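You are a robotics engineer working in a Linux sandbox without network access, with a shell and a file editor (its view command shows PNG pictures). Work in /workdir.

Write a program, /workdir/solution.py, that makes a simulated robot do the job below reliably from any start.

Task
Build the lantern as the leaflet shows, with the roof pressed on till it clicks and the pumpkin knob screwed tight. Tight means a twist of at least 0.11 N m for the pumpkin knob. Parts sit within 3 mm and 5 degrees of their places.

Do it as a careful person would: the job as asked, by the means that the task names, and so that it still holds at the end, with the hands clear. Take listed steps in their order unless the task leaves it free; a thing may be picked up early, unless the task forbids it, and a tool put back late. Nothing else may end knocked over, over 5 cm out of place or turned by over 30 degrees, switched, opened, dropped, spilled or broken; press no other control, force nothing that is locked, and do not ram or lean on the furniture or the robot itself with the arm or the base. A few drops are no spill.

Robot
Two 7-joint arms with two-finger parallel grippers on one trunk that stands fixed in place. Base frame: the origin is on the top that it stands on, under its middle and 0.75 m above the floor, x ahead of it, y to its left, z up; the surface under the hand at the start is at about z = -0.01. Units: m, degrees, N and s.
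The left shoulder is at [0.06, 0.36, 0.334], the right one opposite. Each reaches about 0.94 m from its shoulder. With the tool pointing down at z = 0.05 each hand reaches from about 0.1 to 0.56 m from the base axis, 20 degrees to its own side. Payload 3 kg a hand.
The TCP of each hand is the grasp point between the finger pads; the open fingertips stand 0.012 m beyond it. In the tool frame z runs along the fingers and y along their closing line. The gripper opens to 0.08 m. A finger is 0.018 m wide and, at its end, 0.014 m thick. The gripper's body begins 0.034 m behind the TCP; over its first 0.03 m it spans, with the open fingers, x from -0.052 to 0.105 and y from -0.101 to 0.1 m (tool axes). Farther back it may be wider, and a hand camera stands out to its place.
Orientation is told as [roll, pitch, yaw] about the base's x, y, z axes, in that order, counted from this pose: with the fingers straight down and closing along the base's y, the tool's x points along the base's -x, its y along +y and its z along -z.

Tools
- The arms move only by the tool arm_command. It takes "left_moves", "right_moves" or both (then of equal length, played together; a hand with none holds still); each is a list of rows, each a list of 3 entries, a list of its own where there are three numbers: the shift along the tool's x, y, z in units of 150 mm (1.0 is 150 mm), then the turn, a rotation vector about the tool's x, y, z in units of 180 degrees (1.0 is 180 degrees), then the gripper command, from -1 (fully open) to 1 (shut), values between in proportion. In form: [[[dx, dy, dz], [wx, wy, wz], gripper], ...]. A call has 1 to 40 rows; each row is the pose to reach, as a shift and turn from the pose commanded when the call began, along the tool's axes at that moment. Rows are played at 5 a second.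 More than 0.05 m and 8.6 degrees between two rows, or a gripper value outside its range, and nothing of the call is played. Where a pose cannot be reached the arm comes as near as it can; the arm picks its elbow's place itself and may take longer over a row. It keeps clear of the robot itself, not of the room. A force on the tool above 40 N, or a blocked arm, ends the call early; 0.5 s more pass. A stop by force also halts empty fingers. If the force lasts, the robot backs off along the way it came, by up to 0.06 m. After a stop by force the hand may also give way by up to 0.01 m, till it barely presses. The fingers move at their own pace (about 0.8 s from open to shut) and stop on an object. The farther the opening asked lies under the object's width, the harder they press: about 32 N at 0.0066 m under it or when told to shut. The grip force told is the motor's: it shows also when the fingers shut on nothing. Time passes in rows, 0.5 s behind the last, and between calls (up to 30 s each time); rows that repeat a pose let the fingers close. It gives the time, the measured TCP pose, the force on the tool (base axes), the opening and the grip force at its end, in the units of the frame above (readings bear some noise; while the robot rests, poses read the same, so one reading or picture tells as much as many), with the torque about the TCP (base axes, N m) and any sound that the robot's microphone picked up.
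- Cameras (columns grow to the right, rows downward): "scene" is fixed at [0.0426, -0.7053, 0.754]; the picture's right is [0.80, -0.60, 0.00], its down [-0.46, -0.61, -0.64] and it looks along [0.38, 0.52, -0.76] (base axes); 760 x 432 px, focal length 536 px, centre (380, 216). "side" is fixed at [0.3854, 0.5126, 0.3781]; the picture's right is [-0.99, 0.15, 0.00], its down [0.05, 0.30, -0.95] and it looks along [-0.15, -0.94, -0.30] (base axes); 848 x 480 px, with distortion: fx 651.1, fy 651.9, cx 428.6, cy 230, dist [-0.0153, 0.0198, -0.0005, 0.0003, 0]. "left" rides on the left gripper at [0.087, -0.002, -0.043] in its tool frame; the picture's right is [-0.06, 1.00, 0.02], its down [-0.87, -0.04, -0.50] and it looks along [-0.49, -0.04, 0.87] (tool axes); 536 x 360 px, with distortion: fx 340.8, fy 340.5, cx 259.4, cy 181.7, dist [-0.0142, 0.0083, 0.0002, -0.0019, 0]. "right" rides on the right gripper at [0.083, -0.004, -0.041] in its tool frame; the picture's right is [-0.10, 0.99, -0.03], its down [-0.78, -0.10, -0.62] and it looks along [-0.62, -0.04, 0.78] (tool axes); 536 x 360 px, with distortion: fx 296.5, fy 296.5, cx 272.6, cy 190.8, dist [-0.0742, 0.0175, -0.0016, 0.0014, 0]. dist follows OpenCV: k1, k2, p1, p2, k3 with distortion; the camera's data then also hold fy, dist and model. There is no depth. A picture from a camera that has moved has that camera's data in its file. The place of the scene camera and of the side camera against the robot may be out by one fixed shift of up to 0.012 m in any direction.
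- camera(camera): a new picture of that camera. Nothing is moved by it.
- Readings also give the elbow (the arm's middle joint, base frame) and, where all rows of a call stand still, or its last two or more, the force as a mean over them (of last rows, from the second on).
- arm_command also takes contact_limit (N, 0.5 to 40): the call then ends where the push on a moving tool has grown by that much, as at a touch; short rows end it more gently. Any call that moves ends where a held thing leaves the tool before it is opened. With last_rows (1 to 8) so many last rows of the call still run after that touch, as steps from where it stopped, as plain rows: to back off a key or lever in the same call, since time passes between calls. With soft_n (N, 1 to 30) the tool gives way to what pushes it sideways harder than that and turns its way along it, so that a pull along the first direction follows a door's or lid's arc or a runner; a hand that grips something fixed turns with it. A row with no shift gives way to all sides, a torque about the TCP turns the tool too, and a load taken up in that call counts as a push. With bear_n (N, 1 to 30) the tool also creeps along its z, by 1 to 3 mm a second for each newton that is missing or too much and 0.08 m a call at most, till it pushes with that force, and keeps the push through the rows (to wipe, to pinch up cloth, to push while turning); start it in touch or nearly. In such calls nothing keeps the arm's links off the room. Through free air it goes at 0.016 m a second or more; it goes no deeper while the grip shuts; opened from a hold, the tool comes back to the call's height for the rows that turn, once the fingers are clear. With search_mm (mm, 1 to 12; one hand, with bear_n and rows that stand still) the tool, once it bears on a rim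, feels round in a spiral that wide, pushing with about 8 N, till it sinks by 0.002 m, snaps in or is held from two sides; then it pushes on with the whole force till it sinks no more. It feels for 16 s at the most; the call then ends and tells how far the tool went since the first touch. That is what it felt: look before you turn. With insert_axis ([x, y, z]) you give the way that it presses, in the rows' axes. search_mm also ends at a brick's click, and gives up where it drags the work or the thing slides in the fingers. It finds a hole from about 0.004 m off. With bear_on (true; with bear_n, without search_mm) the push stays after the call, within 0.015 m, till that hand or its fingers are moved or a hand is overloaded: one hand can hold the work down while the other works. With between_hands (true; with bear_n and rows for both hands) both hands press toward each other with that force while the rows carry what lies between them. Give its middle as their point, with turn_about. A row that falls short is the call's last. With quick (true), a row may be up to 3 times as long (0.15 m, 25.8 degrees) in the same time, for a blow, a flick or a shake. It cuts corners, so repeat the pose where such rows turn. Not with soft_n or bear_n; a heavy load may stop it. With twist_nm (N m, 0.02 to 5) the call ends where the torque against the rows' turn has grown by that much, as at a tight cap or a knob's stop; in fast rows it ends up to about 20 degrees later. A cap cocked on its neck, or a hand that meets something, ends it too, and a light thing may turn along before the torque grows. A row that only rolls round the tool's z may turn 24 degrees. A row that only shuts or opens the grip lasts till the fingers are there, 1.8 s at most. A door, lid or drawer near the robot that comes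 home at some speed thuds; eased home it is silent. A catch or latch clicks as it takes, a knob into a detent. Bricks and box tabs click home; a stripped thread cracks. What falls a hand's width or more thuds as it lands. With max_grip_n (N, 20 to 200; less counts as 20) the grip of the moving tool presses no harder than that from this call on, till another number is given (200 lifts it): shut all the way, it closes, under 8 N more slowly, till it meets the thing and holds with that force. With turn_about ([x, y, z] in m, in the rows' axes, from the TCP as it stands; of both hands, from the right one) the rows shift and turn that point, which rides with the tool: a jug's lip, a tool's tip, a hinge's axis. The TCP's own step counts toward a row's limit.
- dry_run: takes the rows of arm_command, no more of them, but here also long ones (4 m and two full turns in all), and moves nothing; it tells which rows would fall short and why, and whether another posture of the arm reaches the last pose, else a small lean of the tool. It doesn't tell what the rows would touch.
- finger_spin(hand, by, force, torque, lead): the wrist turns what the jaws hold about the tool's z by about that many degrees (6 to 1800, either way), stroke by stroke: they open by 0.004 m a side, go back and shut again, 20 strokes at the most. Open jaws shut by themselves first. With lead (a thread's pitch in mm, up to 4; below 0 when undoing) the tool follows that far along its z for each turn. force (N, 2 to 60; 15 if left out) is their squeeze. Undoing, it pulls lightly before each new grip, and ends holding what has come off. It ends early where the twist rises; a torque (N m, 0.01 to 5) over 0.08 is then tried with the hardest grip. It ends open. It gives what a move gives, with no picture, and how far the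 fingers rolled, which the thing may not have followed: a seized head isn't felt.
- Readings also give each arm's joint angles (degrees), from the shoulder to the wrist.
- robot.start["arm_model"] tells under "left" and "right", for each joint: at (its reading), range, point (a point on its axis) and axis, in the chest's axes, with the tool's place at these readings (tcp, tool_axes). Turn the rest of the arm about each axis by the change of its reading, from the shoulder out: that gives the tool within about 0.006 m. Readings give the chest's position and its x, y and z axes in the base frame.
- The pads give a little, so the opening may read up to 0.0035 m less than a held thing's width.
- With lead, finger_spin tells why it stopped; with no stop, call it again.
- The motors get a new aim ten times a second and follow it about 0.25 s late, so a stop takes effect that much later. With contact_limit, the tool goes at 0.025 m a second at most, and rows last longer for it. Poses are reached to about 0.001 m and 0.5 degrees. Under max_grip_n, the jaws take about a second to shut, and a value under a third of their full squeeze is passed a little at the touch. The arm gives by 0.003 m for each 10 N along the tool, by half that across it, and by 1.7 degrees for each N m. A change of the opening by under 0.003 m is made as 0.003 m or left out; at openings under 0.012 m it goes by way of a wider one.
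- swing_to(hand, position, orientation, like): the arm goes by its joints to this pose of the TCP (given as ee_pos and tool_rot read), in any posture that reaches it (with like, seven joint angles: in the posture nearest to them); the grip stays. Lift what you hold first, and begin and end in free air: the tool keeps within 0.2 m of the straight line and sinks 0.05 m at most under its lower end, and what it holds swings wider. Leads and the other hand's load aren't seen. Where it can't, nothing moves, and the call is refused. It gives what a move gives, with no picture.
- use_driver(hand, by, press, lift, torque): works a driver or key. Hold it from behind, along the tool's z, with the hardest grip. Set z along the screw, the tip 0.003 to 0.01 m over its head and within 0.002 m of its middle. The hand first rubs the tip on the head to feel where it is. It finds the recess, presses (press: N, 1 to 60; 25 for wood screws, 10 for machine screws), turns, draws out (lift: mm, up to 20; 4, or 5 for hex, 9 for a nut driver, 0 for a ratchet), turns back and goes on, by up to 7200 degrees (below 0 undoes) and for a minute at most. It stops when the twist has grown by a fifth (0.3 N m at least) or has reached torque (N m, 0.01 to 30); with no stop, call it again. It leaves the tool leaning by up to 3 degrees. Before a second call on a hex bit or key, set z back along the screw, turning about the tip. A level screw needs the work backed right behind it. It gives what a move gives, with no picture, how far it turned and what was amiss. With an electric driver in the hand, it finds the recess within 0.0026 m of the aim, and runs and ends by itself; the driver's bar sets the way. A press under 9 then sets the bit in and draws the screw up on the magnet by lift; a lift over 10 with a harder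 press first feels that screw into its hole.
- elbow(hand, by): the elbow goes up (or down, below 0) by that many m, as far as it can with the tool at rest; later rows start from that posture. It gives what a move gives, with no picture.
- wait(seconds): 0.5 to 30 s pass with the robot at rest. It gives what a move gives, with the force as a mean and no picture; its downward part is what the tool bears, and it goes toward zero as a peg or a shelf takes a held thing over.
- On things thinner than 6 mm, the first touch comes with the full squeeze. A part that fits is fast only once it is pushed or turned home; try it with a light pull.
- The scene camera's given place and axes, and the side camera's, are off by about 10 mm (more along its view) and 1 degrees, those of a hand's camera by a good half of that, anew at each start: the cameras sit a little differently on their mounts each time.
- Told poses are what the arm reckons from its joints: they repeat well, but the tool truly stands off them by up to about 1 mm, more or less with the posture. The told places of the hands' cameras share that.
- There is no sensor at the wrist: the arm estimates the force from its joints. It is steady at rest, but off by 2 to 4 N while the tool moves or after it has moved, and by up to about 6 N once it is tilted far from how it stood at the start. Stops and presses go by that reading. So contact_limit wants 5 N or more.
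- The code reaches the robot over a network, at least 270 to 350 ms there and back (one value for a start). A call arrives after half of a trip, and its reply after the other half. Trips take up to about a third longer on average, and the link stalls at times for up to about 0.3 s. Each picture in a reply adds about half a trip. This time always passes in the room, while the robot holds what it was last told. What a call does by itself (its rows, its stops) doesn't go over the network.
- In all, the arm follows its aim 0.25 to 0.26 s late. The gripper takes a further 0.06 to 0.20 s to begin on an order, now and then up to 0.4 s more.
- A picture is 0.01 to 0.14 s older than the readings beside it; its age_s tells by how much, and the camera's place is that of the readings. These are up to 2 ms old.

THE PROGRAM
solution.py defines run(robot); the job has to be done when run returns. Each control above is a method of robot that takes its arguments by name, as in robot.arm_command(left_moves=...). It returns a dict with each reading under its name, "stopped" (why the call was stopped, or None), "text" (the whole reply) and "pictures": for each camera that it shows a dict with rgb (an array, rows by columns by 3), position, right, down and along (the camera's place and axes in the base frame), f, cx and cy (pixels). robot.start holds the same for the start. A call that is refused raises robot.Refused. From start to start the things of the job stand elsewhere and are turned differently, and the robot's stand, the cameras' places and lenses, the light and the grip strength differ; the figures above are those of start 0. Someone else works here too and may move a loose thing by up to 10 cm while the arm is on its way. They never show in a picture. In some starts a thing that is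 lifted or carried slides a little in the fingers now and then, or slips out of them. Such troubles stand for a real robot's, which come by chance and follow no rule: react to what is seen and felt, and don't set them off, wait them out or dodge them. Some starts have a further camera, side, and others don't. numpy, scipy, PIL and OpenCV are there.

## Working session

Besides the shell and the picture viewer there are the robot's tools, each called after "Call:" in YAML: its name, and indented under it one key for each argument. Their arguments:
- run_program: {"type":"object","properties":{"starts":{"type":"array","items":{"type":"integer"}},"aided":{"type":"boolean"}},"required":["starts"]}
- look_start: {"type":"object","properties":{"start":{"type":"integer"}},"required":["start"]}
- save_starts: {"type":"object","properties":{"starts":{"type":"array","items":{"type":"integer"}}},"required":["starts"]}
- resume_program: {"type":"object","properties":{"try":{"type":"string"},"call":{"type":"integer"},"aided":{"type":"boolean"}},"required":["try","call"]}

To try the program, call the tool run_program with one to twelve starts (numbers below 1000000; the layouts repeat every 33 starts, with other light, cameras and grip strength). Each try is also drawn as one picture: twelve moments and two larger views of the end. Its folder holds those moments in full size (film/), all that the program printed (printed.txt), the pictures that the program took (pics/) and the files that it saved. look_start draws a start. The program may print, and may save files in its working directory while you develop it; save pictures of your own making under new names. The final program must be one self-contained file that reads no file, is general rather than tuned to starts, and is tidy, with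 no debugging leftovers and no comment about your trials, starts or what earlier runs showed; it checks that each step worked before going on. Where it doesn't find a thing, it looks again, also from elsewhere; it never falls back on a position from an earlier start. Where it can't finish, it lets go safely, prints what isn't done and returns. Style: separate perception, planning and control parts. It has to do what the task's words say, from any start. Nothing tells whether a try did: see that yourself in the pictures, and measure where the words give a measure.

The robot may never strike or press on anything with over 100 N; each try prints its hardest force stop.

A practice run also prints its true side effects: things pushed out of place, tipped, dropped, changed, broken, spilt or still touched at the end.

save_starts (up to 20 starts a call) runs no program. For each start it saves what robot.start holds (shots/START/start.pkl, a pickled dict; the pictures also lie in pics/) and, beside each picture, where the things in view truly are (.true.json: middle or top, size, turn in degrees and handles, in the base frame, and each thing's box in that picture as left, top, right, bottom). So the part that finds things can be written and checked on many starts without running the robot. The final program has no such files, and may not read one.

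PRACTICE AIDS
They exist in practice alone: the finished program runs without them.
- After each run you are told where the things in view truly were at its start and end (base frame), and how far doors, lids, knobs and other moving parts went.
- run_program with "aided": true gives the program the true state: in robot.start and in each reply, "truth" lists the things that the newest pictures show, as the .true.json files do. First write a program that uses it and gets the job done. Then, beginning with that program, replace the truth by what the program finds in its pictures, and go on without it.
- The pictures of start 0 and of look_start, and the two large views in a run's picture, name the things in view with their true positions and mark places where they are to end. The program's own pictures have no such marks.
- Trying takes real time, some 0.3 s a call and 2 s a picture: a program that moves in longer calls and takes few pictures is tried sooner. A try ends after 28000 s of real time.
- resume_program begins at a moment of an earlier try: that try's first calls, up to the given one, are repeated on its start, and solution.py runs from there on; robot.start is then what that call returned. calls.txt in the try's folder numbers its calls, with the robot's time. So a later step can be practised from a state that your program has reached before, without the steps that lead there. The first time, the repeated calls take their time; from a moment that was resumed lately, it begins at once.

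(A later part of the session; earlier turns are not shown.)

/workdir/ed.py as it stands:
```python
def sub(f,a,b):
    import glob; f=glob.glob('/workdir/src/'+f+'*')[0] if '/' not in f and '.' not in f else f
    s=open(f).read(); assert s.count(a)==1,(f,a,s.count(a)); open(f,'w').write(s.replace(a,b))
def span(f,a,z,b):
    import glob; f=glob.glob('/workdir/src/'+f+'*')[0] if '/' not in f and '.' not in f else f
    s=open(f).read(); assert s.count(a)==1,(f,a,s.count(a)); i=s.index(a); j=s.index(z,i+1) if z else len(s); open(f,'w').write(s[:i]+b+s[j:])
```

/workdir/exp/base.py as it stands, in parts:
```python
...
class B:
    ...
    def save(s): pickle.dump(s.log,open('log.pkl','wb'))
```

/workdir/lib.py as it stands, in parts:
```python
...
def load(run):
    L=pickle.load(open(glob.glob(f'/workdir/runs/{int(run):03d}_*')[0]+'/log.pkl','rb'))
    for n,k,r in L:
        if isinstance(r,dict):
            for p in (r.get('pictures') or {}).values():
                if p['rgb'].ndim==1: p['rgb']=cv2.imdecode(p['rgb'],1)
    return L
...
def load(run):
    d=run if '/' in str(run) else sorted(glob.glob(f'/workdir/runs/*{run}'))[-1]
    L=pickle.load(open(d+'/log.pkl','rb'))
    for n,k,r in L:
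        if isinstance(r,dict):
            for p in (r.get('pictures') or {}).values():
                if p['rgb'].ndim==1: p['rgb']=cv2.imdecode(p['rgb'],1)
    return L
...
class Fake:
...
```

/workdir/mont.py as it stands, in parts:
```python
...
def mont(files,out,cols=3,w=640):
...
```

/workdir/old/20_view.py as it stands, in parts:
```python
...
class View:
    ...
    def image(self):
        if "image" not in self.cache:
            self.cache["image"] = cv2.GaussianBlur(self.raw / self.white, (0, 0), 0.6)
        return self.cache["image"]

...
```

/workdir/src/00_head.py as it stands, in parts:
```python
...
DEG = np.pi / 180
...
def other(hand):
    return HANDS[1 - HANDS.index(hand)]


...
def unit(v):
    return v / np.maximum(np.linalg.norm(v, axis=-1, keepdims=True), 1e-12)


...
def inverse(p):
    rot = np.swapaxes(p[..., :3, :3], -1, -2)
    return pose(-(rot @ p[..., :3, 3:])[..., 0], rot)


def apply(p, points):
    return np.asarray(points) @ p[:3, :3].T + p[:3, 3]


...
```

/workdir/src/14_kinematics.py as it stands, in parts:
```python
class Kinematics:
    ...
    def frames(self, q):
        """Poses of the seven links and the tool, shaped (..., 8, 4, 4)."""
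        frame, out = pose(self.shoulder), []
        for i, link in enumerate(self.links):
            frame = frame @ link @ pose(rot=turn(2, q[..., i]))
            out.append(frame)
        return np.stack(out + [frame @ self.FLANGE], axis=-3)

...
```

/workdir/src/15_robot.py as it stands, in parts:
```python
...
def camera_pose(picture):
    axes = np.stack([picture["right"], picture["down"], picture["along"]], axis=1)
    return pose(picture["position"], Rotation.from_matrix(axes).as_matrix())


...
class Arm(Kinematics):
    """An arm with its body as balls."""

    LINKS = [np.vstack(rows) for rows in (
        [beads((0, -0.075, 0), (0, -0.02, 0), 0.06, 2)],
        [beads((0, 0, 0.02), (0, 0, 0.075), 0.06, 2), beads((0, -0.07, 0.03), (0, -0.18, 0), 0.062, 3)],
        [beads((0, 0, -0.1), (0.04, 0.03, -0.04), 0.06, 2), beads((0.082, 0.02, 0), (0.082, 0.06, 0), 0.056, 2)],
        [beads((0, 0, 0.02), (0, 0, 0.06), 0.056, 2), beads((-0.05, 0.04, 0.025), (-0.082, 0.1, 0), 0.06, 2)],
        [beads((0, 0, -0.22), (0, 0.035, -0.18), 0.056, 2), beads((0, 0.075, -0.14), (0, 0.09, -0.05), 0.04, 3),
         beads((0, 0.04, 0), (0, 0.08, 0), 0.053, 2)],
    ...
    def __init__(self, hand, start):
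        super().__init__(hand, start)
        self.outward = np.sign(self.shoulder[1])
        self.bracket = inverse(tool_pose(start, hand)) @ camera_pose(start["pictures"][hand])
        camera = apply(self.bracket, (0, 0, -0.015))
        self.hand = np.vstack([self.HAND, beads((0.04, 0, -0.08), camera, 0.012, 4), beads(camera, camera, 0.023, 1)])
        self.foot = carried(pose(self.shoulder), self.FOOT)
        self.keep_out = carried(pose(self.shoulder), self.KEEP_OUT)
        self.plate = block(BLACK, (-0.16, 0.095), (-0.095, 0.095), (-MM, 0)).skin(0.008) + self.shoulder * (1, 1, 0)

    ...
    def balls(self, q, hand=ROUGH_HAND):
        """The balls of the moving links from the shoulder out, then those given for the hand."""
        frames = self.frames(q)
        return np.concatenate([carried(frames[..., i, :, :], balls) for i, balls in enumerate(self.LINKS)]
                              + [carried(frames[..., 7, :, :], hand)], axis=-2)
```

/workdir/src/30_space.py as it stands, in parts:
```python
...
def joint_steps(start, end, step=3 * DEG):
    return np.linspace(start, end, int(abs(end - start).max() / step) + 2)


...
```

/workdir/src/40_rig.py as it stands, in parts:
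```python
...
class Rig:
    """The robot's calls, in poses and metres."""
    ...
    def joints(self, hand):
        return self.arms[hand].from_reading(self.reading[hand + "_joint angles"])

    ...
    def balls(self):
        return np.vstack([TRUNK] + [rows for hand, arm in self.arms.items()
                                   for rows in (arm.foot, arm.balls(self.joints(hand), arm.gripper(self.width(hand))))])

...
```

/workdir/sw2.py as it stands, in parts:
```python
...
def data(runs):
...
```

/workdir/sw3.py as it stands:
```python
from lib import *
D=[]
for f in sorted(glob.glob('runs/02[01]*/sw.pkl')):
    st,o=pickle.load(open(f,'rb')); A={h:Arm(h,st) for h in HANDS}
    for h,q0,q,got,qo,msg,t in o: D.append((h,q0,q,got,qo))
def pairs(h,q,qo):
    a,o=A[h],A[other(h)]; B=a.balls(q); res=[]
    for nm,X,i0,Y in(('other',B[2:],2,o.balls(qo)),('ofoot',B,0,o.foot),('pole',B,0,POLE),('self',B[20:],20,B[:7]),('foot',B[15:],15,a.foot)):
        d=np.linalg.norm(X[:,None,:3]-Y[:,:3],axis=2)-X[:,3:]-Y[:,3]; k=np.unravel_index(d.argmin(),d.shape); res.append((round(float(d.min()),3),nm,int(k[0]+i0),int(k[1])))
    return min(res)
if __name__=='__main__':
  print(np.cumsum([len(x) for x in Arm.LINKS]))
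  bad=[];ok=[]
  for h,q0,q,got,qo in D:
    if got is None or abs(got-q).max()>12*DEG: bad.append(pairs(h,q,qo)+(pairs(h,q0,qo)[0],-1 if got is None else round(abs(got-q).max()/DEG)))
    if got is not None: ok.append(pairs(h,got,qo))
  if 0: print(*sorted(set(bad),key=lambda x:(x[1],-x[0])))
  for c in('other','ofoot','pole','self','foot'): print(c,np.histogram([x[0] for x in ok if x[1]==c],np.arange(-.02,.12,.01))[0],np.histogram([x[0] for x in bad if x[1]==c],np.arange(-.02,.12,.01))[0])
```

Call:
run_program:
  starts: [0,1,2,3,6,7]
  aided: true

```text
start 0: the program ran to its end; ended at 1509 s after 960 calls; force stops 0; side effects: none; picture: runs/021_start0/film.png
truly, at the start (base frame, m): lantern frame middle [0.293, -0.24, 0.036], turned -95.0 degrees; battery candle middle [0.054, -0.24, 0.026], turned -137.0 degrees; orange pane middle [0.349, 0.002, 0.035], turned 125.0 degrees; green pane middle [0.273, -0.05, 0.035], turned -55.0 degrees; purple pane middle [0.236, -0.076, 0.035], turned -55.0 degrees; yellow pane middle [0.315, -0.021, 0.035], turned 125.0 degrees; lantern roof middle [0.233, -0.436, 0.021], turned -85.0 degrees; pumpkin knob middle [0.328, -0.361, 0.005], turned -142.0 degrees; lantern leaflet middle [0.586, -0.286, 0.123], turned -97.0 degrees; thumb knob middle [0.406, 0.062, 0.01], turned 81.0 degrees; pane holder middle [0.294, -0.036, -0.001], turned -55.0 degrees; green spider leg middle [0.375, 0.139, 0.023], turned -95.0 degrees; sweet dish middle [0.481, 0.188, 0.005], turned 85.0 degrees; green spider leg middle [0.333, 0.142, 0.023], turned -95.0 degrees
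truly, at the end (base frame, m): lantern frame middle [0.293, -0.24, 0.036], turned -95.0 degrees; battery candle middle [0.054, -0.24, 0.026], turned -137.0 degrees; orange pane middle [0.349, 0.002, 0.035], turned 125.0 degrees; green pane middle [0.273, -0.05, 0.035], turned -55.0 degrees; purple pane middle [0.236, -0.076, 0.035], turned -55.0 degrees; yellow pane middle [0.315, -0.021, 0.035], turned 125.0 degrees; lantern roof middle [0.233, -0.436, 0.021], turned -85.0 degrees; pumpkin knob middle [0.328, -0.361, 0.005], turned -142.0 degrees; green spider leg middle [0.249, 0.149, 0.023], turned -95.0 degrees; lantern leaflet middle [0.586, -0.286, 0.123], turned -97.0 degrees; green spider leg middle [0.291, 0.146, 0.023], turned -95.0 degrees
958 59999

start 1: the program ran to its end; ended at 1965 s after 1065 calls; force stops 0; side effects: none; picture: runs/021_start1/film.png
truly, at the start (base frame, m): lantern frame middle [0.362, -0.481, 0.042], turned -85.0 degrees; battery candle middle [0.449, -0.59, 0.031], turned -3.0 degrees; orange pane middle [0.308, -0.336, 0.04], turned 81.0 degrees; green pane middle [0.403, -0.351, 0.04], turned 81.0 degrees; purple pane middle [0.444, -0.357, 0.04], turned -99.0 degrees; yellow pane middle [0.353, -0.343, 0.04], turned -99.0 degrees; lantern roof middle [0.182, -0.625, 0.027], turned -23.0 degrees; pumpkin knob middle [0.45, -0.464, 0.01], turned 179.0 degrees; spider leaflet middle [0.618, 0.122, 0.128], turned -86.0 degrees; pane holder middle [0.378, -0.347, 0.005], turned -99.0 degrees; sweet dish middle [0.472, -0.059, 0.01], turned 94.0 degrees; lantern leaflet middle [0.632, -0.407, 0.128], turned -92.0 degrees; thumb knob middle [0.43, -0.143, 0.015], turned 96.0 degrees; green spider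 leg middle [0.373, -0.109, 0.028], turned -86.0 degrees; skeleton arm middle [0.329, -0.847, 0.091], turned -86.0 degrees; skeleton arm middle [0.285, -0.85, 0.091], turned -86.0 degrees
truly, at the end (base frame, m): lantern frame middle [0.362, -0.481, 0.042], turned -85.0 degrees; battery candle middle [0.449, -0.59, 0.031], turned -3.0 degrees; orange pane middle [0.308, -0.336, 0.04], turned 81.0 degrees; green pane middle [0.403, -0.351, 0.04], turned 81.0 degrees; purple pane middle [0.444, -0.357, 0.04], turned -99.0 degrees; yellow pane middle [0.353, -0.343, 0.04], turned -99.0 degrees; lantern roof middle [0.182, -0.625, 0.027], turned -23.0 degrees; pumpkin knob middle [0.45, -0.464, 0.01], turned 179.0 degrees
1063 59999

start 2: the program ran to its end; ended at 1646 s after 1057 calls; force stops 0; side effects: none; picture: runs/021_start2/film.png
truly, at the start (base frame, m): lantern frame middle [0.328, -0.143, 0.039], turned -30.0 degrees; battery candle middle [0.143, -0.075, 0.028], turned 46.0 degrees; orange pane middle [0.27, 0.025, 0.037], turned 84.0 degrees; green pane middle [0.366, 0.015, 0.037], turned 84.0 degrees; purple pane middle [0.407, 0.01, 0.037], turned -96.0 degrees; yellow pane middle [0.316, 0.02, 0.037], turned -96.0 degrees; lantern roof middle [0.332, -0.311, 0.024], turned -100.0 degrees; pumpkin knob middle [0.176, -0.197, 0.007], turned 163.0 degrees; lantern leaflet middle [0.593, -0.085, 0.125], turned -77.0 degrees; skeleton arm middle [0.316, -0.529, 0.088], turned -84.0 degrees; skeleton leaflet middle [0.527, -0.667, 0.125], turned -79.0 degrees; thumb knob middle [0.417, 0.125, 0.012], turned 98.0 degrees; limb holder middle [0.272, -0.537, 0.028], turned -84.0 degrees; pane holder middle [0.341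, 0.018, 0.002], turned -96.0 degrees; sweet dish middle [0.435, 0.253, 0.007], turned 97.0 degrees; green spider leg middle [0.337, 0.211, 0.025], turned -84.0 degrees
truly, at the end (base frame, m): lantern frame middle [0.328, -0.143, 0.039], turned -30.0 degrees; battery candle middle [0.143, -0.075, 0.028], turned 46.0 degrees; orange pane middle [0.27, 0.025, 0.037], turned 84.0 degrees; green pane middle [0.366, 0.015, 0.037], turned 84.0 degrees; purple pane middle [0.407, 0.01, 0.037], turned -96.0 degrees; yellow pane middle [0.316, 0.02, 0.037], turned -96.0 degrees; lantern roof middle [0.332, -0.311, 0.024], turned -100.0 degrees; pumpkin knob middle [0.176, -0.197, 0.007], turned 163.0 degrees; green spider leg middle [0.211, 0.198, 0.025], turned -84.0 degrees; green spider leg middle [0.253, 0.203, 0.025], turned -84.0 degrees; green spider leg middle [0.295, 0.207, 0.025], turned -84.0 degrees; green leg holder middle [0.271, 0.233, 0.005], turned -84.0 degrees; green spider leg middle [0.337, 0.211, 0.025], turned -84.0 degrees; spider body middle [0.303, 0.357, 0.018], turned -38.0 degrees
1055 59999

start 3: the program ran to its end; ended at 1504 s after 921 calls; force stops 0; side effects: none; picture: runs/021_start3/film.png
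truly, at the start (base frame, m): lantern frame middle [0.296, -0.17, 0.04], turned 77.0 degrees; battery candle middle [0.126, -0.217, 0.029], turned 129.0 degrees; orange pane middle [0.374, -0.391, 0.038], turned 94.0 degrees; green pane middle [0.237, -0.401, 0.038], turned -86.0 degrees; purple pane middle [0.333, -0.394, 0.038], turned 94.0 degrees; yellow pane middle [0.283, -0.398, 0.038], turned -86.0 degrees; lantern roof middle [0.244, -0.01, 0.025], turned 94.0 degrees; pumpkin knob middle [0.156, -0.127, 0.008], turned 156.0 degrees; skeleton arm middle [0.191, -0.557, 0.089], turned -96.0 degrees; skeleton leaflet middle [0.397, -0.75, 0.126], turned -46.0 degrees; pane holder middle [0.308, -0.396, 0.003], turned -86.0 degrees; skeleton arm middle [0.147, -0.553, 0.089], turned -96.0 degrees; lantern leaflet middle [0.541, -0.267, 0.126], turned -91.0 degrees; limb holder middle [0.146, -0.556, 0.029], turned -96.0 degrees; thumb knob middle [0.421, 0.07, 0.013], turned 35.0 degrees; skeleton leg middle [0.072, -0.524, 0.038], turned -96.0 degrees
truly, at the end (base frame, m): lantern frame middle [0.296, -0.17, 0.04], turned 77.0 degrees; battery candle middle [0.126, -0.217, 0.029], turned 129.0 degrees; orange pane middle [0.374, -0.391, 0.038], turned 94.0 degrees; green pane middle [0.237, -0.401, 0.038], turned -86.0 degrees; purple pane middle [0.333, -0.394, 0.038], turned 94.0 degrees; yellow pane middle [0.283, -0.398, 0.038], turned -86.0 degrees; lantern roof middle [0.244, -0.01, 0.025], turned 94.0 degrees; pumpkin knob middle [0.156, -0.127, 0.008], turned 156.0 degrees
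919 59999

start 6: the program ran to its end; ended at 1258 s after 723 calls; force stops 0; side effects: none; picture: runs/021_start6/film.png
truly, at the start (base frame, m): lantern frame middle [0.357, -0.325, 0.037], turned -130.0 degrees; battery candle middle [0.176, -0.439, 0.027], turned -105.0 degrees; orange pane middle [0.243, -0.536, 0.036], turned 87.0 degrees; green pane middle [0.339, -0.541, 0.036], turned 87.0 degrees; purple pane middle [0.289, -0.539, 0.036], turned -93.0 degrees; yellow pane middle [0.381, -0.544, 0.036], turned -93.0 degrees; lantern roof middle [0.297, -0.146, 0.022], turned -92.0 degrees; pumpkin knob middle [0.065, -0.478, 0.006], turned 48.0 degrees; skeleton arm middle [0.279, -0.69, 0.087], turned -86.0 degrees; pane holder middle [0.314, -0.54, 0.0], turned -93.0 degrees; thumb knob middle [0.424, -0.017, 0.011], turned 82.0 degrees; skeleton arm middle [0.235, -0.693, 0.087], turned -86.0 degrees; green spider leg middle [0.325, 0.048, 0.024], turned -86.0 degrees; sweet dish middle [0.424, 0.098, 0.006], turned 94.0 degrees; limb holder middle [0.235, -0.697, 0.026], turned -86.0 degrees; lantern leaflet middle [0.579, -0.281, 0.124], turned -94.0 degrees
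truly, at the end (base frame, m): lantern frame middle [0.357, -0.325, 0.037], turned -130.0 degrees; battery candle middle [0.176, -0.439, 0.027], turned -105.0 degrees; orange pane middle [0.243, -0.536, 0.036], turned 87.0 degrees; green pane middle [0.339, -0.541, 0.036], turned 87.0 degrees; purple pane middle [0.289, -0.539, 0.036], turned -93.0 degrees; yellow pane middle [0.381, -0.544, 0.036], turned -93.0 degrees; lantern roof middle [0.297, -0.146, 0.022], turned -92.0 degrees; pumpkin knob middle [0.065, -0.478, 0.006], turned 48.0 degrees; lantern leaflet middle [0.579, -0.281, 0.124], turned -94.0 degrees
721 59999

start 7: the program ran to its end; ended at 1010 s after 626 calls; force stops 0; side effects: none; picture: runs/021_start7/film.png
truly, at the start (base frame, m): lantern frame middle [0.314, -0.271, 0.043], turned -94.0 degrees; battery candle middle [0.175, -0.244, 0.032], turned -42.0 degrees; orange pane middle [0.328, -0.017, 0.041], turned 120.0 degrees; green pane middle [0.248, -0.063, 0.041], turned -60.0 degrees; purple pane middle [0.292, -0.038, 0.041], turned 120.0 degrees; yellow pane middle [0.208, -0.086, 0.041], turned -60.0 degrees; lantern roof middle [0.298, -0.439, 0.028], turned -88.0 degrees; pumpkin knob middle [0.162, -0.45, 0.011], turned -123.0 degrees; lantern leaflet middle [0.569, -0.221, 0.129], turned -88.0 degrees; thumb knob middle [0.454, 0.043, 0.016], turned 99.0 degrees; skeleton arm middle [0.23, -0.632, 0.092], turned -90.0 degrees; sweet dish middle [0.427, 0.134, 0.011], turned 88.0 degrees; green spider leg middle [0.331, 0.101, 0.029], turned -90.0 degrees; skeleton arm middle [0.186, -0.632, 0.092], turned -90.0 degrees; green spider leg middle [0.289, 0.102, 0.029], turned -90.0 degrees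; pane holder middle [0.27, -0.05, 0.006], turned -60.0 degrees
truly, at the end (base frame, m): lantern frame middle [0.314, -0.271, 0.043], turned -94.0 degrees; battery candle middle [0.175, -0.244, 0.032], turned -42.0 degrees; orange pane middle [0.328, -0.017, 0.041], turned 120.0 degrees; green pane middle [0.248, -0.063, 0.041], turned -60.0 degrees; purple pane middle [0.292, -0.038, 0.041], turned 120.0 degrees; yellow pane middle [0.208, -0.086, 0.041], turned -60.0 degrees; lantern roof middle [0.298, -0.439, 0.028], turned -88.0 degrees; pumpkin knob middle [0.162, -0.45, 0.011], turned -123.0 degrees; green spider leg middle [0.331, 0.101, 0.029], turned -90.0 degrees; green spider leg middle [0.289, 0.102, 0.029], turned -90.0 degrees; green spider leg middle [0.247, 0.102, 0.029], turned -90.0 degrees; green spider leg middle [0.205, 0.102, 0.029], turned -90.0 degrees; green leg holder middle [0.268, 0.13, 0.009], turned -90.0 degrees; thumb knob middle [0.454, 0.043, 0.016], turned 99.0 degrees; pane holder middle [0.27, -0.05, 0.006], turned -60.0 degrees; sweet dish middle [0.427, 0.134, 0.011], turned 88.0 degrees
624 59999
```

```bash
cd /workdir; sed -i "s#runs/020\*/sw.pkl#runs/02[01]*/sw.pkl#; s/^  print(\*sorted/  if 0: print(*sorted/" sw3.py; python3 sw3.py
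```

```text
[ 2  7 11 15 22 26]
other [   0    0   35 1412  434  410  255  210  421  395  385  225  268] [  0   0   3 731 255 260 211  89  64   6   2   3   3]
ofoot [0 0 0 0 0 0 0 0 0 0 0 0 0] [0 0 0 1 0 0 0 0 0 0 0 0 0]
pole [ 0  0  0 63 36 35 20 16 30 31 26 25  9] [  0   0   0 140  42  37  25  14  20   4   6   2   3]
self [0 0 0 9 3 2 2 4 1 3 5 3 4] [0 0 0 0 1 0 0 0 0 1 3 2 1]
foot [0 0 0 2 0 0 0 0 0 0 0 0 0] [0 0 0 0 0 0 0 0 0 0 0 0 0]
```

```bash
cd /workdir && cat > sw5.py <<'E'
from sw3 import *
import sw2
from scipy.optimize import minimize
S=[]
for h,q0,q,got,qo in D:
    if got is None: S.append((h,q,qo,1))
    else: S.append((h,got,qo,0))
for d,i,a,o,q0,q1,qo,dq in sw2.data([18,19]): S.append(('left' if a.outward>0 else 'right',q1,qo,int(dq<0)))
g=np.array([pairs(*s[:3])[0] for s in S]); kind=np.array([pairs(*s[:3])[1] for s in S]); keep=(g<.11)&(kind=='other'); S=[s for s,k in zip(S,keep) if k]; g=g[keep]
FA=np.array([A[h].frames(q) for h,q,qo,y in S]); FB=np.array([A[other(h)].frames(qo) for h,q,qo,y in S]); Y=np.array([s[3] for s in S]); print(len(Y),Y.sum())
link=np.concatenate([[i]*len(b) for i,b in enumerate(Arm.LINKS)]+[[7]*len(Arm.ROUGH_HAND)]); P0=np.vstack(Arm.LINKS+[Arm.ROUGH_HAND])
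RA,TA,RB,TB=(x.astype(np.float32) for x in (FA[:,link,:3,:3],FA[:,link,:3,3],FB[:,link,:3,:3],FB[:,link,:3,3])); n=np.arange(len(Y))
def model(P):
    a=np.einsum('nkij,kj->nki',RA,P[:,:3])+TA; b=np.einsum('nkij,kj->nki',RB,P[:,:3])+TB
    d=np.sqrt(((a*a).sum(-1)[:,:,None]+(b*b).sum(-1)[:,None]-2*a@b.transpose(0,2,1)).clip(0))-P[:,3,None]-P[:,3]
    i,j=np.unravel_index(d.reshape(len(d),-1).argmin(1),d.shape[1:]); return d[n,i,j],i,j,unit(a[n,i]-b[n,j])
def loss(x,s,lam):
    P=P0+x.reshape(-1,4)/100; d,i,j,u=model(P); p=1/(1+np.exp((d/s).clip(-30,30))); pp=.003+.994*p
    L=-(Y*np.log(pp)+(1-Y)*np.log(1-pp)).sum(); gd=(Y/pp-(1-Y)/(1-pp))*.994*p*(1-p)/s; G=np.zeros_like(P)
    np.add.at(G,i,gd[:,None]*np.column_stack([np.einsum('nij,ni->nj',RA[n,i],u),-np.ones(len(n))])); np.add.at(G,j,gd[:,None]*np.column_stack([-np.einsum('nij,ni->nj',RB[n,j],u),-np.ones(len(n))]))
    w=np.tile(lam,len(P)); return L+(w*x*x).sum(),G.ravel()/100+2*w*x
if __name__=='__main__':
  x=np.tile([0,0,0,1.],len(P0))
  for s,lam in((.008,[100,100,100,.1]),(.004,[100,100,100,.1]),(.006,[.3,.3,.3,.1]),(.003,[.3,.3,.3,.1]),(.0015,[.3,.3,.3,.1])):
    r=minimize(loss,x,args=(s,lam),jac=True,method='L-BFGS-B',options=dict(maxiter=120)); x=r.x; P=P0+x.reshape(-1,4)/100; d,i,j,u=model(P)
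    print(s,r.fun,[(m,int(((d>m)&(Y==1)).sum()),int(((d<-m)&(Y==0)).sum())) for m in(0,.004,.01,.02)],flush=True)
    if s==.004: print((P[:,3]-P0[:,3]).round(3))
  for k in range(len(P)): print(k,link[k],(P0[k]*1000).round().astype(int),(P[k]*1000).round().astype(int),(((i==k)|(j==k))&(d<0)).sum())
  np.save('swP.npy',P)
E
time python3 sw5.py
```

```text
6105 1597Traceback (most recent call last):
  File "/workdir/sw5.py", line 25, in <module>
    r=minimize(loss,x,args=(s,lam),jac=True,method='L-BFGS-B',options=dict(maxiter=120)); x=r.x; P=P0+x.reshape(-1,4)/100; d,i,j,u=model(P)
    res = _minimize_lbfgsb(fun, x0, args, jac, bounds,
                           callback=callback, **options)
    sf = _prepare_scalar_function(fun, x0, jac=jac, args=args, epsilon=eps,
                                  bounds=bounds,
                                  finite_diff_rel_step=finite_diff_rel_step,
                                  workers=workers)
    sf = ScalarFunction(fun, x0, args, grad, hess,
                        finite_diff_rel_step, bounds, epsilon=epsilon,
                        workers=workers)
    self._update_fun()
    ~~~~~~~~~~~~~~~~^^
    fx = self._wrapped_fun(self.x)
    fx = self.f(np.copy(x), *self.args)
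    self._compute_if_needed(x, *args)
    ~~~~~~~~~~~~~~~~~~~~~~~^^^^^^^^^^
    fg = self.fun(x, *args)
  File "/workdir/sw5.py", line 18, in loss
    P=P0+x.reshape(-1,4)/100; d,i,j,u=model(P); p=1/(1+np.exp((d/s).clip(-30,30))); pp=.003+.994*p
                                      ~~~~~^^^
  File "/workdir/sw5.py", line 14, in model
    a=np.einsum('nkij,kj->nki',RA,P[:,:3])+TA; b=np.einsum('nkij,kj->nki',RB,P[:,:3])+TB
      ~~~~~~~~~~~~~~~~~~~~~~~~~~~~~~~~~~~~^~~
ValueError: operands could not be broadcast together with shapes (6105,35,3) (35,6105,3) 

real	0m8.223s
user	0m7.858s
sys	0m0.133s
```

```bash
cd /workdir && sed -i 's/FA\[:,link,:3,3\]/FA[:,link][...,:3,3]/; s/FB\[:,link,:3,3\]/FB[:,link][...,:3,3]/' sw5.py; time python3 sw5.py 2>&1 | tail -50
```

```text
6105 1597
0.008 1870.287047084623 [(0, 406, 353), (0.004, 271, 259), (0.01, 150, 150), (0.02, 59, 83)]
0.004 2232.1856367594155 [(0, 355, 341), (0.004, 237, 243), (0.01, 124, 141), (0.02, 46, 72)]
[ 0.019  0.001  0.001  0.023 -0.005  0.004 -0.024 -0.038  0.007  0.001  0.014  0.018  0.004 -0.035 -0.034  0.018 -0.007 -0.015 -0.005 -0.013  0.001  0.005  0.042  0.002  0.004 -0.003 -0.007 -0.    -0.006 -0.002 -0.001
 -0.002 -0.024  0.004 -0.001]
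0.006 1051.7143156459074 [(0, 176, 154), (0.004, 105, 81), (0.01, 55, 43), (0.02, 24, 24)]
0.003 1057.0824074305597 [(0, 165, 142), (0.004, 83, 71), (0.01, 47, 42), (0.02, 26, 24)]
0.0015 1127.7151769248162 [(0, 156, 132), (0.004, 75, 65), (0.01, 51, 43), (0.02, 27, 27)]
0 0 [  0 -75   0  60] [  2 -84  20  62] 43
1 0 [  0 -20   0  60] [ -1 -20   0  57] 0
2 1 [ 0  0 20 60] [ 0  0 20 58] 0
3 1 [ 0  0 75 60] [ -3 -17  76  77] 119
4 1 [  0 -70  30  62] [ -2 -70  31  56] 0
5 1 [   0 -125   15   62] [   0 -131   11   68] 9
6 1 [   0 -180    0   62] [   4 -177   -1   45] 0
7 2 [   0    0 -100   60] [   7    1 -105   32] 1
8 2 [ 40  30 -40  60] [  9  46 -62  37] 35
9 2 [82 20  0 56] [82 20  0 56] 0
10 2 [82 60  0 56] [73 55 -2 70] 132
11 3 [ 0  0 20 56] [ 6  2 21 62] 11
12 3 [ 0  0 60 56] [-2 -2 52 69] 36
13 3 [-50  40  25  60] [-44  43  26  35] 1
14 3 [-82 100   0  60] [-71 106  -5  20] 0
15 4 [   0    0 -220   56] [  10  -49 -161   52] 385
16 4 [   0   35 -180   56] [   5   36 -191   48] 13
17 4 [   0   75 -140   40] [   0   72 -143   39] 9
18 4 [  0  82 -95  40] [   5   81 -105   35] 11
19 4 [  0  90 -50  40] [  0  89 -49  32] 1
20 4 [ 0 40  0 53] [  6  49 -28  49] 35
21 4 [ 0 80  0 53] [ 2 77  4 56] 144
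22 5 [ 0  0  8 53] [-1 -3 74 57] 1104
23 5 [45  0  0 53] [46  6  2 60] 8
24 5 [88 35  0 50] [89 37 -6 45] 262
25 5 [ 88 -15   0  50] [103 -22  -8  39] 109
26 7 [  0 -60 -70  52] [  6 -63 -66  45] 67
27 7 [  0   0 -70  52] [  1   3 -65  59] 53
28 7 [  0  60 -70  52] [  0  84 -54  24] 127
29 7 [  0 -30 -10  28] [ -3 -43  -2  22] 102
30 7 [  0  30 -10  28] [ 1 50 -1 20] 103
31 7 [ 50   0 -70  28] [ 50   0 -70  25] 0
32 7 [ 95   0 -55  28] [101  -3 -60  15] 21
33 7 [   0    0 -130   50] [  -3   -2 -122   44] 14
34 7 [   0   40 -125   50] [   5   73 -102   31] 43
real	1m22.406s
user	1m7.609s
sys	0m14.050s
```

```bash
cd /workdir && cat > sw6.py <<'E'
from sw5 import *
P=np.load('swP.npy'); d,i,j,u=model(P); H=np.array([s[0]=='left' for s in S])
for k in range(len(P)):
    o=[]
    for left in (1,0):
        m=(((i==k)&(H==left))|((j==k)&(H!=left)))
        o.append((int((m&(d<-.004)&(Y==1)).sum()),int((m&(d<-.004)&(Y==0)).sum()),int((m&(d>.004)&(Y==1)).sum())))
    print(k,o)
E
python3 sw6.py
```

```text
6105 1597
0 [(24, 1, 4), (3, 2, 0)]
1 [(0, 0, 0), (0, 0, 0)]
2 [(0, 0, 0), (0, 0, 0)]
3 [(0, 0, 0), (80, 0, 3)]
4 [(0, 0, 0), (0, 0, 0)]
5 [(0, 0, 0), (4, 0, 0)]
6 [(0, 0, 0), (0, 0, 0)]
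7 [(0, 1, 0), (0, 0, 0)]
8 [(0, 0, 1), (29, 1, 0)]
9 [(0, 0, 0), (0, 0, 0)]
10 [(1, 0, 2), (106, 1, 8)]
11 [(0, 0, 6), (6, 0, 0)]
12 [(1, 0, 7), (26, 0, 0)]
13 [(0, 1, 3), (0, 0, 0)]
14 [(0, 0, 0), (0, 0, 0)]
15 [(268, 13, 18), (68, 6, 0)]
16 [(0, 1, 1), (10, 0, 1)]
17 [(0, 0, 0), (7, 0, 0)]
18 [(0, 0, 0), (7, 0, 0)]
19 [(0, 0, 0), (1, 0, 0)]
20 [(0, 0, 0), (30, 0, 3)]
21 [(0, 0, 0), (121, 4, 7)]
22 [(917, 36, 15), (129, 37, 0)]
23 [(0, 0, 0), (7, 0, 0)]
24 [(0, 2, 0), (222, 7, 7)]
25 [(0, 1, 2), (98, 1, 1)]
26 [(9, 2, 5), (35, 2, 3)]
27 [(14, 2, 1), (21, 0, 2)]
28 [(0, 2, 0), (104, 0, 10)]
29 [(34, 2, 10), (35, 1, 3)]
30 [(10, 0, 0), (67, 1, 21)]
31 [(0, 0, 0), (0, 0, 0)]
32 [(0, 0, 0), (13, 1, 4)]
33 [(1, 1, 0), (11, 0, 0)]
34 [(0, 0, 0), (39, 1, 2)]
```

View /workdir/runs/021_start7/film.png

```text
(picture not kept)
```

```bash
cd /workdir && python3 - <<'E'
from ed import *
sub('15',"""        self.bracket = inverse""","""        self.body = [balls * np.where(np.arange(4) == 1 + k % 2, -self.outward, 1) for k, balls in enumerate(self.LINKS)]
        self.bracket = inverse""")
sub('15',"for i, balls in enumerate(self.LINKS)]\n                              +","for i, balls in enumerate(self.body)]\n                              +")
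sub('15','"""An arm with its body as balls."""','"""An arm with its body as balls. The links are the right arm\'s; the left arm is its mirror image."""')
sub('sw5.py',"RA,TA,RB,TB=","""H=np.array([s[0]=='left' for s in S])
for k in range(6): FA[H,k,:3,1+k%2]*=-1; FB[~H,k,:3,1+k%2]*=-1
RA,TA,RB,TB=""")
E
python3 sw3.py; python3 sw5.py | tail -42 > /tmp/a; python3 sw6.py | tail -35 > /tmp/b; head -7 /tmp/a; tail -35 /tmp/a | paste - /tmp/b
```

```text
[ 2  7 11 15 22 26]
other [  61  124  235 1272  458  382  263  184  506  368  447  257  233] [305 225  85 192  26   9   8   4   4   2   1   2   0]
ofoot [0 0 0 0 0 0 0 0 0 0 0 0 0] [0 0 0 1 0 0 0 0 0 0 0 0 0]
pole [ 0  0  2 69 38 33 23 18 26 29 24 22  7] [ 11   8  15 120  32  29  22  12  16   4   4   1   2]
self [ 0  0  0  9  2  3  4  6  1  5 11 47  8] [0 0 0 0 2 0 1 0 2 4 2 1 1]
foot [0 0 0 2 0 0 0 0 0 0 0 0 0] [0 0 0 0 0 0 0 0 0 0 0 0 0]
0.008 1011.0932418338172 [(0, 206, 144), (0.004, 121, 71), (0.01, 62, 19), (0.02, 25, 0)]
0.004 881.0204510153751 [(0, 182, 138), (0.004, 92, 56), (0.01, 45, 10), (0.02, 24, 0)]
[ 0.004 -0.     0.01   0.017 -0.011  0.002  0.004  0.003 -0.001  0.014  0.009  0.014  0.005  0.015 -0.012 -0.    -0.001 -0.008 -0.006 -0.007 -0.007  0.001 -0.001  0.006 -0.003 -0.002 -0.005  0.004 -0.007  0.002  0.002
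 -0.003 -0.017 -0.003 -0.014]
0.006 813.1967342294558 [(0, 139, 88), (0.004, 75, 22), (0.01, 45, 1), (0.02, 21, 0)]
0.003 667.0094573074002 [(0, 121, 74), (0.004, 57, 15), (0.01, 37, 0), (0.02, 21, 0)]
0.0015 624.6676515824419 [(0, 105, 59), (0.004, 52, 9), (0.01, 40, 1), (0.02, 27, 0)]
0 0 [  0 -75   0  60] [  3 -68   0  62] 1	0 [(0, 0, 0), (0, 0, 0)]
1 0 [  0 -20   0  60] [  0 -20   0  58] 0	1 [(0, 0, 0), (0, 0, 0)]
2 1 [ 0  0 20 60] [ 3  1 24 65] 1	2 [(0, 0, 0), (0, 0, 0)]
3 1 [ 0  0 75 60] [  2 -20  77  73] 156	3 [(27, 1, 0), (72, 0, 2)]
4 1 [  0 -70  30  62] [ -2 -70  31  53] 0	4 [(0, 0, 0), (0, 0, 0)]
5 1 [   0 -125   15   62] [   6 -115   24   58] 9	5 [(3, 0, 0), (4, 0, 0)]
6 1 [   0 -180    0   62] [   2 -173   -2   65] 4	6 [(0, 0, 0), (1, 0, 0)]
7 2 [   0    0 -100   60] [  2   3 -96  61] 16	7 [(0, 0, 0), (15, 0, 0)]
8 2 [ 40  30 -40  60] [ 34  16 -40  60] 28	8 [(0, 0, 0), (25, 0, 0)]
9 2 [82 20  0 56] [77 14 -2 67] 7	9 [(0, 0, 2), (6, 0, 0)]
10 2 [82 60  0 56] [73 55 -5 69] 117	10 [(1, 0, 7), (95, 1, 5)]
11 3 [ 0  0 20 56] [-4  0 20 66] 18	11 [(0, 0, 0), (16, 0, 0)]
12 3 [ 0  0 60 56] [ 4  5 48 61] 24	12 [(0, 0, 4), (16, 0, 0)]
13 3 [-50  40  25  60] [-62  57   8  72] 8	13 [(0, 0, 2), (0, 0, 1)]
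14 3 [-82 100   0  60] [-82 100   0  53] 0	14 [(0, 0, 0), (0, 0, 0)]
15 4 [   0    0 -220   56] [   0   10 -228   61] 39	15 [(2, 1, 4), (28, 0, 0)]
16 4 [   0   35 -180   56] [   2   53 -175   44] 162	16 [(127, 2, 4), (7, 0, 1)]
17 4 [   0   75 -140   40] [   7   76 -125   30] 147	17 [(129, 0, 0), (4, 0, 0)]
18 4 [  0  82 -95  40] [  3  78 -94  37] 217	18 [(196, 0, 2), (9, 0, 0)]
19 4 [  0  90 -50  40] [ -2  83 -28  44] 182	19 [(127, 2, 7), (26, 0, 0)]
20 4 [ 0 40  0 53] [ 0 40  0 48] 4	20 [(0, 0, 0), (4, 0, 0)]
21 4 [ 0 80  0 53] [ 1 77  2 56] 812	21 [(602, 2, 6), (125, 1, 5)]
22 5 [ 0  0  8 53] [  9 -10   9  57] 48	22 [(0, 0, 0), (39, 1, 2)]
23 5 [45  0  0 53] [45 13 -2 57] 30	23 [(0, 0, 0), (26, 0, 0)]
24 5 [88 35  0 50] [83 38 -1 47] 342	24 [(0, 0, 0), (297, 2, 2)]
25 5 [ 88 -15   0  50] [97 -7 -2 41] 113	25 [(1, 0, 0), (98, 0, 7)]
26 7 [  0 -60 -70  52] [  4 -67 -70  43] 65	26 [(7, 1, 2), (39, 3, 2)]
27 7 [  0   0 -70  52] [ -5  -1 -65  53] 49	27 [(8, 0, 1), (24, 0, 0)]
28 7 [  0  60 -70  52] [ -2  84 -53  23] 141	28 [(0, 0, 0), (118, 0, 12)]
29 7 [  0 -30 -10  28] [ -3 -47  -1  19] 101	29 [(34, 0, 10), (35, 1, 0)]
30 7 [  0  30 -10  28] [ 1 49  1 17] 93	30 [(6, 0, 0), (61, 0, 11)]
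31 7 [ 50   0 -70  28] [ 50   0 -70  26] 1	31 [(0, 0, 0), (1, 0, 0)]
32 7 [ 95   0 -55  28] [ 92   3 -51  14] 20	32 [(0, 0, 1), (11, 0, 0)]
33 7 [   0    0 -130   50] [  -1    4 -132   47] 30	33 [(1, 0, 0), (27, 0, 0)]
34 7 [   0   40 -125   50] [  8  70 -96  33] 50	34 [(0, 0, 0), (42, 0, 2)]
```

```bash
cd /workdir && cat > sw7.py <<'E'
from sw3 import *
bad=[];ok=[]
for h,q0,q,got,qo in D:
    Q=joint_steps(q0,q if got is None else got)
    if Q[:,3].min()<-150*DEG:
        k=Q[:,3].argmin(); p=min(pairs(h,x,qo) for x in Q[::2])
        (bad if got is None else ok).append((round(Q[k,3]/DEG),round(Q[k,4]/DEG),round(Q[k,2]/DEG),h[0],p[0],p[1]))
print('bad',sorted(set(b for b in bad if b[4]>.03 or b[5]=='self')));print('ok',sorted(set(b[:4] for b in ok))[:50])
print([ (pairs(h,q,qo),min(pairs(h,x,qo) for x in joint_steps(q0,q))[0]) for h,q0,q,got,qo in D if got is None and pairs(h,q,qo)[0]>.03 and pairs(h,q,qo)[1]=='other' and min(pairs(h,x,qo) for x in joint_steps(q0,q))[0]>.03])
print([ (pairs(h,q,qo)[::3],A[h].balls(q)[pairs(h,q,qo)[2],:3].round(2).tolist()) for h,q0,q,got,qo in D if got is None and pairs(h,q,qo)[0]>(.07 if pairs(h,q,qo)[3]>21 else .025) and pairs(h,q,qo)[1]=='pole'])
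L=load('018_start2'); rig=Rig(Fake(L[0][2])); ims=[]
for i,(n,k,r) in enumerate(L):
    if isinstance(r,dict) and 'left_ee_pos' in r: rig.reading=r
    if n=='camera' and k['camera']=='right':
        p=r['pictures']['right']; C=camera_pose(p); a=rig.arms['left']; B=a.balls(rig.joints('left'),a.hand); l=apply(inverse(C),B[:,:3]); px=l[:,:2]/l[:,2:]*p['f']+(p['cx'],p['cy']); j=26+35
        if l[j,2]>0 and 30<px[j,0]<500 and 10<px[j,1]<350:
            im=cv2.resize(p['rgb'][...,::-1],None,fx=2,fy=2)
            for m,(x,z,rad) in enumerate(zip(px,l[:,2],B[:,3])):
                if z>.05 and (m<26 or m in(j,j+1)): cv2.circle(im,tuple((x*2).astype(int)),int(2*rad/z*p['f']),(0,0,255) if m>=26 else (0,200,0),1)
            ims.append(im)
print(len(ims)); mont(ims[::max(1,len(ims)//6)][:6],'v/a.png',3,600)
E
python3 sw7.py
```

```text
bad [(-170, -149, -8, 'r', 0.075, 'self'), (-170, 158, 26, 'l', 0.066, 'self'), (-169, -147, -8, 'r', 0.096, 'self'), (-169, 51, -42, 'l', 0.036, 'self'), (-169, 154, 26, 'l', 0.067, 'self'), (-168, -44, 52, 'r', 0.041, 'self'), (-167, -146, -7, 'r', 0.102, 'self'), (-167, 139, 34, 'l', 0.035, 'pole'), (-167, 150, 25, 'l', 0.07, 'self'), (-166, -144, -6, 'r', 0.096, 'self'), (-166, 146, 25, 'l', 0.076, 'self'), (-165, 142, 24, 'l', 0.077, 'self'), (-164, 135, 32, 'l', 0.044, 'pole'), (-163, 80, -52, 'l', 0.046, 'other'), (-163, 85, -55, 'l', 0.034, 'other'), (-162, 132, 30, 'l', 0.044, 'pole'), (-160, 129, 28, 'l', 0.058, 'pole'), (-159, -124, -13, 'l', 0.105, 'pole'), (-158, 126, 27, 'l', 0.058, 'pole'), (-157, -122, -13, 'l', 0.123, 'pole'), (-156, 105, 1, 'l', 0.038, 'pole'), (-156, 124, 25, 'l', 0.074, 'pole'), (-155, -120, -13, 'l', 0.129, 'other'), (-155, 104, 2, 'l', 0.041, 'pole'), (-154, -118, 51, 'r', 0.113, 'self'), (-154, 104, 3, 'l',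 0.04, 'pole'), (-154, 121, 24, 'l', 0.081, 'pole'), (-153, -113, 44, 'r', 0.12, 'self'), (-153, 103, 4, 'l', 0.048, 'pole'), (-152, -116, 13, 'r', 0.13, 'pole'), (-152, -109, 38, 'r', 0.127, 'self'), (-152, 103, 5, 'l', 0.052, 'pole'), (-151, 102, 6, 'l', 0.051, 'pole'), (-150, 101, 7, 'l', 0.064, 'pole')]
ok [(-170, 144, 20, 'l'), (-169, -84, 6, 'l'), (-169, 73, 22, 'l'), (-168, 14, 12, 'l'), (-168, 20, -49, 'l'), (-168, 62, -35, 'l'), (-167, -46, 50, 'r'), (-167, 49, -41, 'l'), (-166, -150, -67, 'l'), (-166, -86, 9, 'r'), (-166, -70, -15, 'r'), (-166, 50, 14, 'r'), (-166, 133, 17, 'l'), (-165, 36, 58, 'l'), (-165, 61, -36, 'l'), (-165, 131, 3, 'l'), (-165, 131, 4, 'l'), (-165, 131, 6, 'l'), (-165, 131, 7, 'l'), (-165, 131, 10, 'l'), (-165, 132, 4, 'l'), (-165, 132, 8, 'l'), (-165, 132, 10, 'l'), (-165, 132, 12, 'l'), (-165, 132, 14, 'l'), (-164, -92, -70, 'l'), (-164, 4, 9, 'r'), (-164, 86, 8, 'r'), (-164, 132, 1, 'l'), (-164, 132, 4, 'l'), (-164, 132, 5, 'l'), (-164, 133, 1, 'l'), (-164, 133, 2, 'l'), (-164, 133, 4, 'l'), (-164, 133, 5, 'l'), (-164, 134, 4, 'l'), (-164, 134, 5, 'l'), (-164, 140, 17, 'l'), (-164, 140, 18, 'l'), (-163, 7, -1, 'r'), (-163, 8, -1, 'r'), (-163, 40, 12, 'l'), (-163, 139, 17, 'l'), (-162, 8, -1, 'r'), (-162, 66, -37, 'l'), (-162, 76, -50, 'l'), (-161, -89, -46, 'r'), (-161, -20, 2, 'r'), (-161, 8, -1, 'r'), (-161, 72, 13, 'l')]
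[((0.05, 'other', 32, 13), 0.05), ((0.033, 'other', 29, 28), 0.033), ((0.04, 'other', 29, 28), 0.04), ((0.047, 'other', 29, 28), 0.047), ((0.054, 'other', 29, 28), 0.054), ((0.061, 'other', 29, 28), 0.061), ((0.068, 'other', 29, 28), 0.068), ((0.148, 'other', 28, 3), 0.148), ((0.034, 'other', 10, 21), 0.034), ((0.035, 'other', 28, 19), 0.035), ((0.041, 'other', 28, 19), 0.041), ((0.047, 'other', 28, 19), 0.047), ((0.034, 'other', 30, 16), 0.034)]
[((0.197, 10), [-0.02, -0.27, 0.52]), ((0.131, 15), [0.01, -0.0, 0.75]), ((0.032, 16), [-0.1, 0.05, 0.74]), ((0.04, 16), [-0.09, 0.05, 0.75]), ((0.046, 16), [-0.09, 0.05, 0.75]), ((0.053, 16), [-0.08, 0.05, 0.75]), ((0.06, 16), [-0.07, 0.05, 0.76]), ((0.067, 16), [-0.07, 0.04, 0.76]), ((0.075, 16), [-0.06, 0.04, 0.76]), ((0.081, 16), [-0.05, 0.04, 0.76]), ((0.089, 16), [-0.04, 0.04, 0.77]), ((0.095, 16), [-0.04, 0.04, 0.77]), ((0.102, 16), [-0.03, 0.04, 0.77]), ((0.026, 17), [-0.12, 0.05, 0.78]), ((0.033, 17), [-0.12, 0.05, 0.78]), ((0.026, 18), [-0.12, 0.03, 0.8]), ((0.032, 17), [-0.11, 0.03, 0.8]), ((0.026, 16), [-0.11, 0.03, 0.76]), ((0.033, 16), [-0.1, 0.03, 0.76]), ((0.105, 12), [-0.08, 0.18, 0.58]), ((0.112, 12), [-0.08, 0.19, 0.58]), ((0.12, 12), [-0.08, 0.2, 0.59]), ((0.031, 5), [0.04, 0.05, 0.33]), ((0.038, 5), [0.05, 0.04, 0.34]), ((0.044, 5), [0.06, 0.03, 0.35]), ((0.051, 5), [0.06, 0.02, 0.36]), ((0.058, 6), [0.07, 0.01, 0.38]), ((0.065, 6), [0.07, 0.0, 0.39]), ((0.072, 6), [0.07, -0.0, 0.4]), ((0.13, 11), [-0.02, -0.19, 0.54]), ((0.027, 17), [-0.1, 0.03, 0.77]), ((0.026, 14), [-0.06, -0.02, 0.65]), ((0.026, 17), [-0.12, 0.03, 0.8]), ((0.131, 22), [0.02, -0.08, 0.99]), ((0.034, 7), [0.02, 0.05, 0.42]), ((0.036, 7), [0.02, 0.05, 0.42]), ((0.04, 7), [0.03, 0.04, 0.43]), ((0.043, 7), [0.03, 0.04, 0.43]), ((0.046, 7), [0.03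, 0.03, 0.43]), ((0.051, 7), [0.04, 0.03, 0.43]), ((0.057, 7), [0.05, 0.02, 0.44]), ((0.062, 7), [0.05, 0.02, 0.44]), ((0.068, 7), [0.06, 0.01, 0.44]), ((0.076, 7), [0.06, 0.01, 0.45]), ((0.082, 7), [0.08, 0.04, 0.42]), ((0.088, 7), [0.08, 0.03, 0.42])]
23
```

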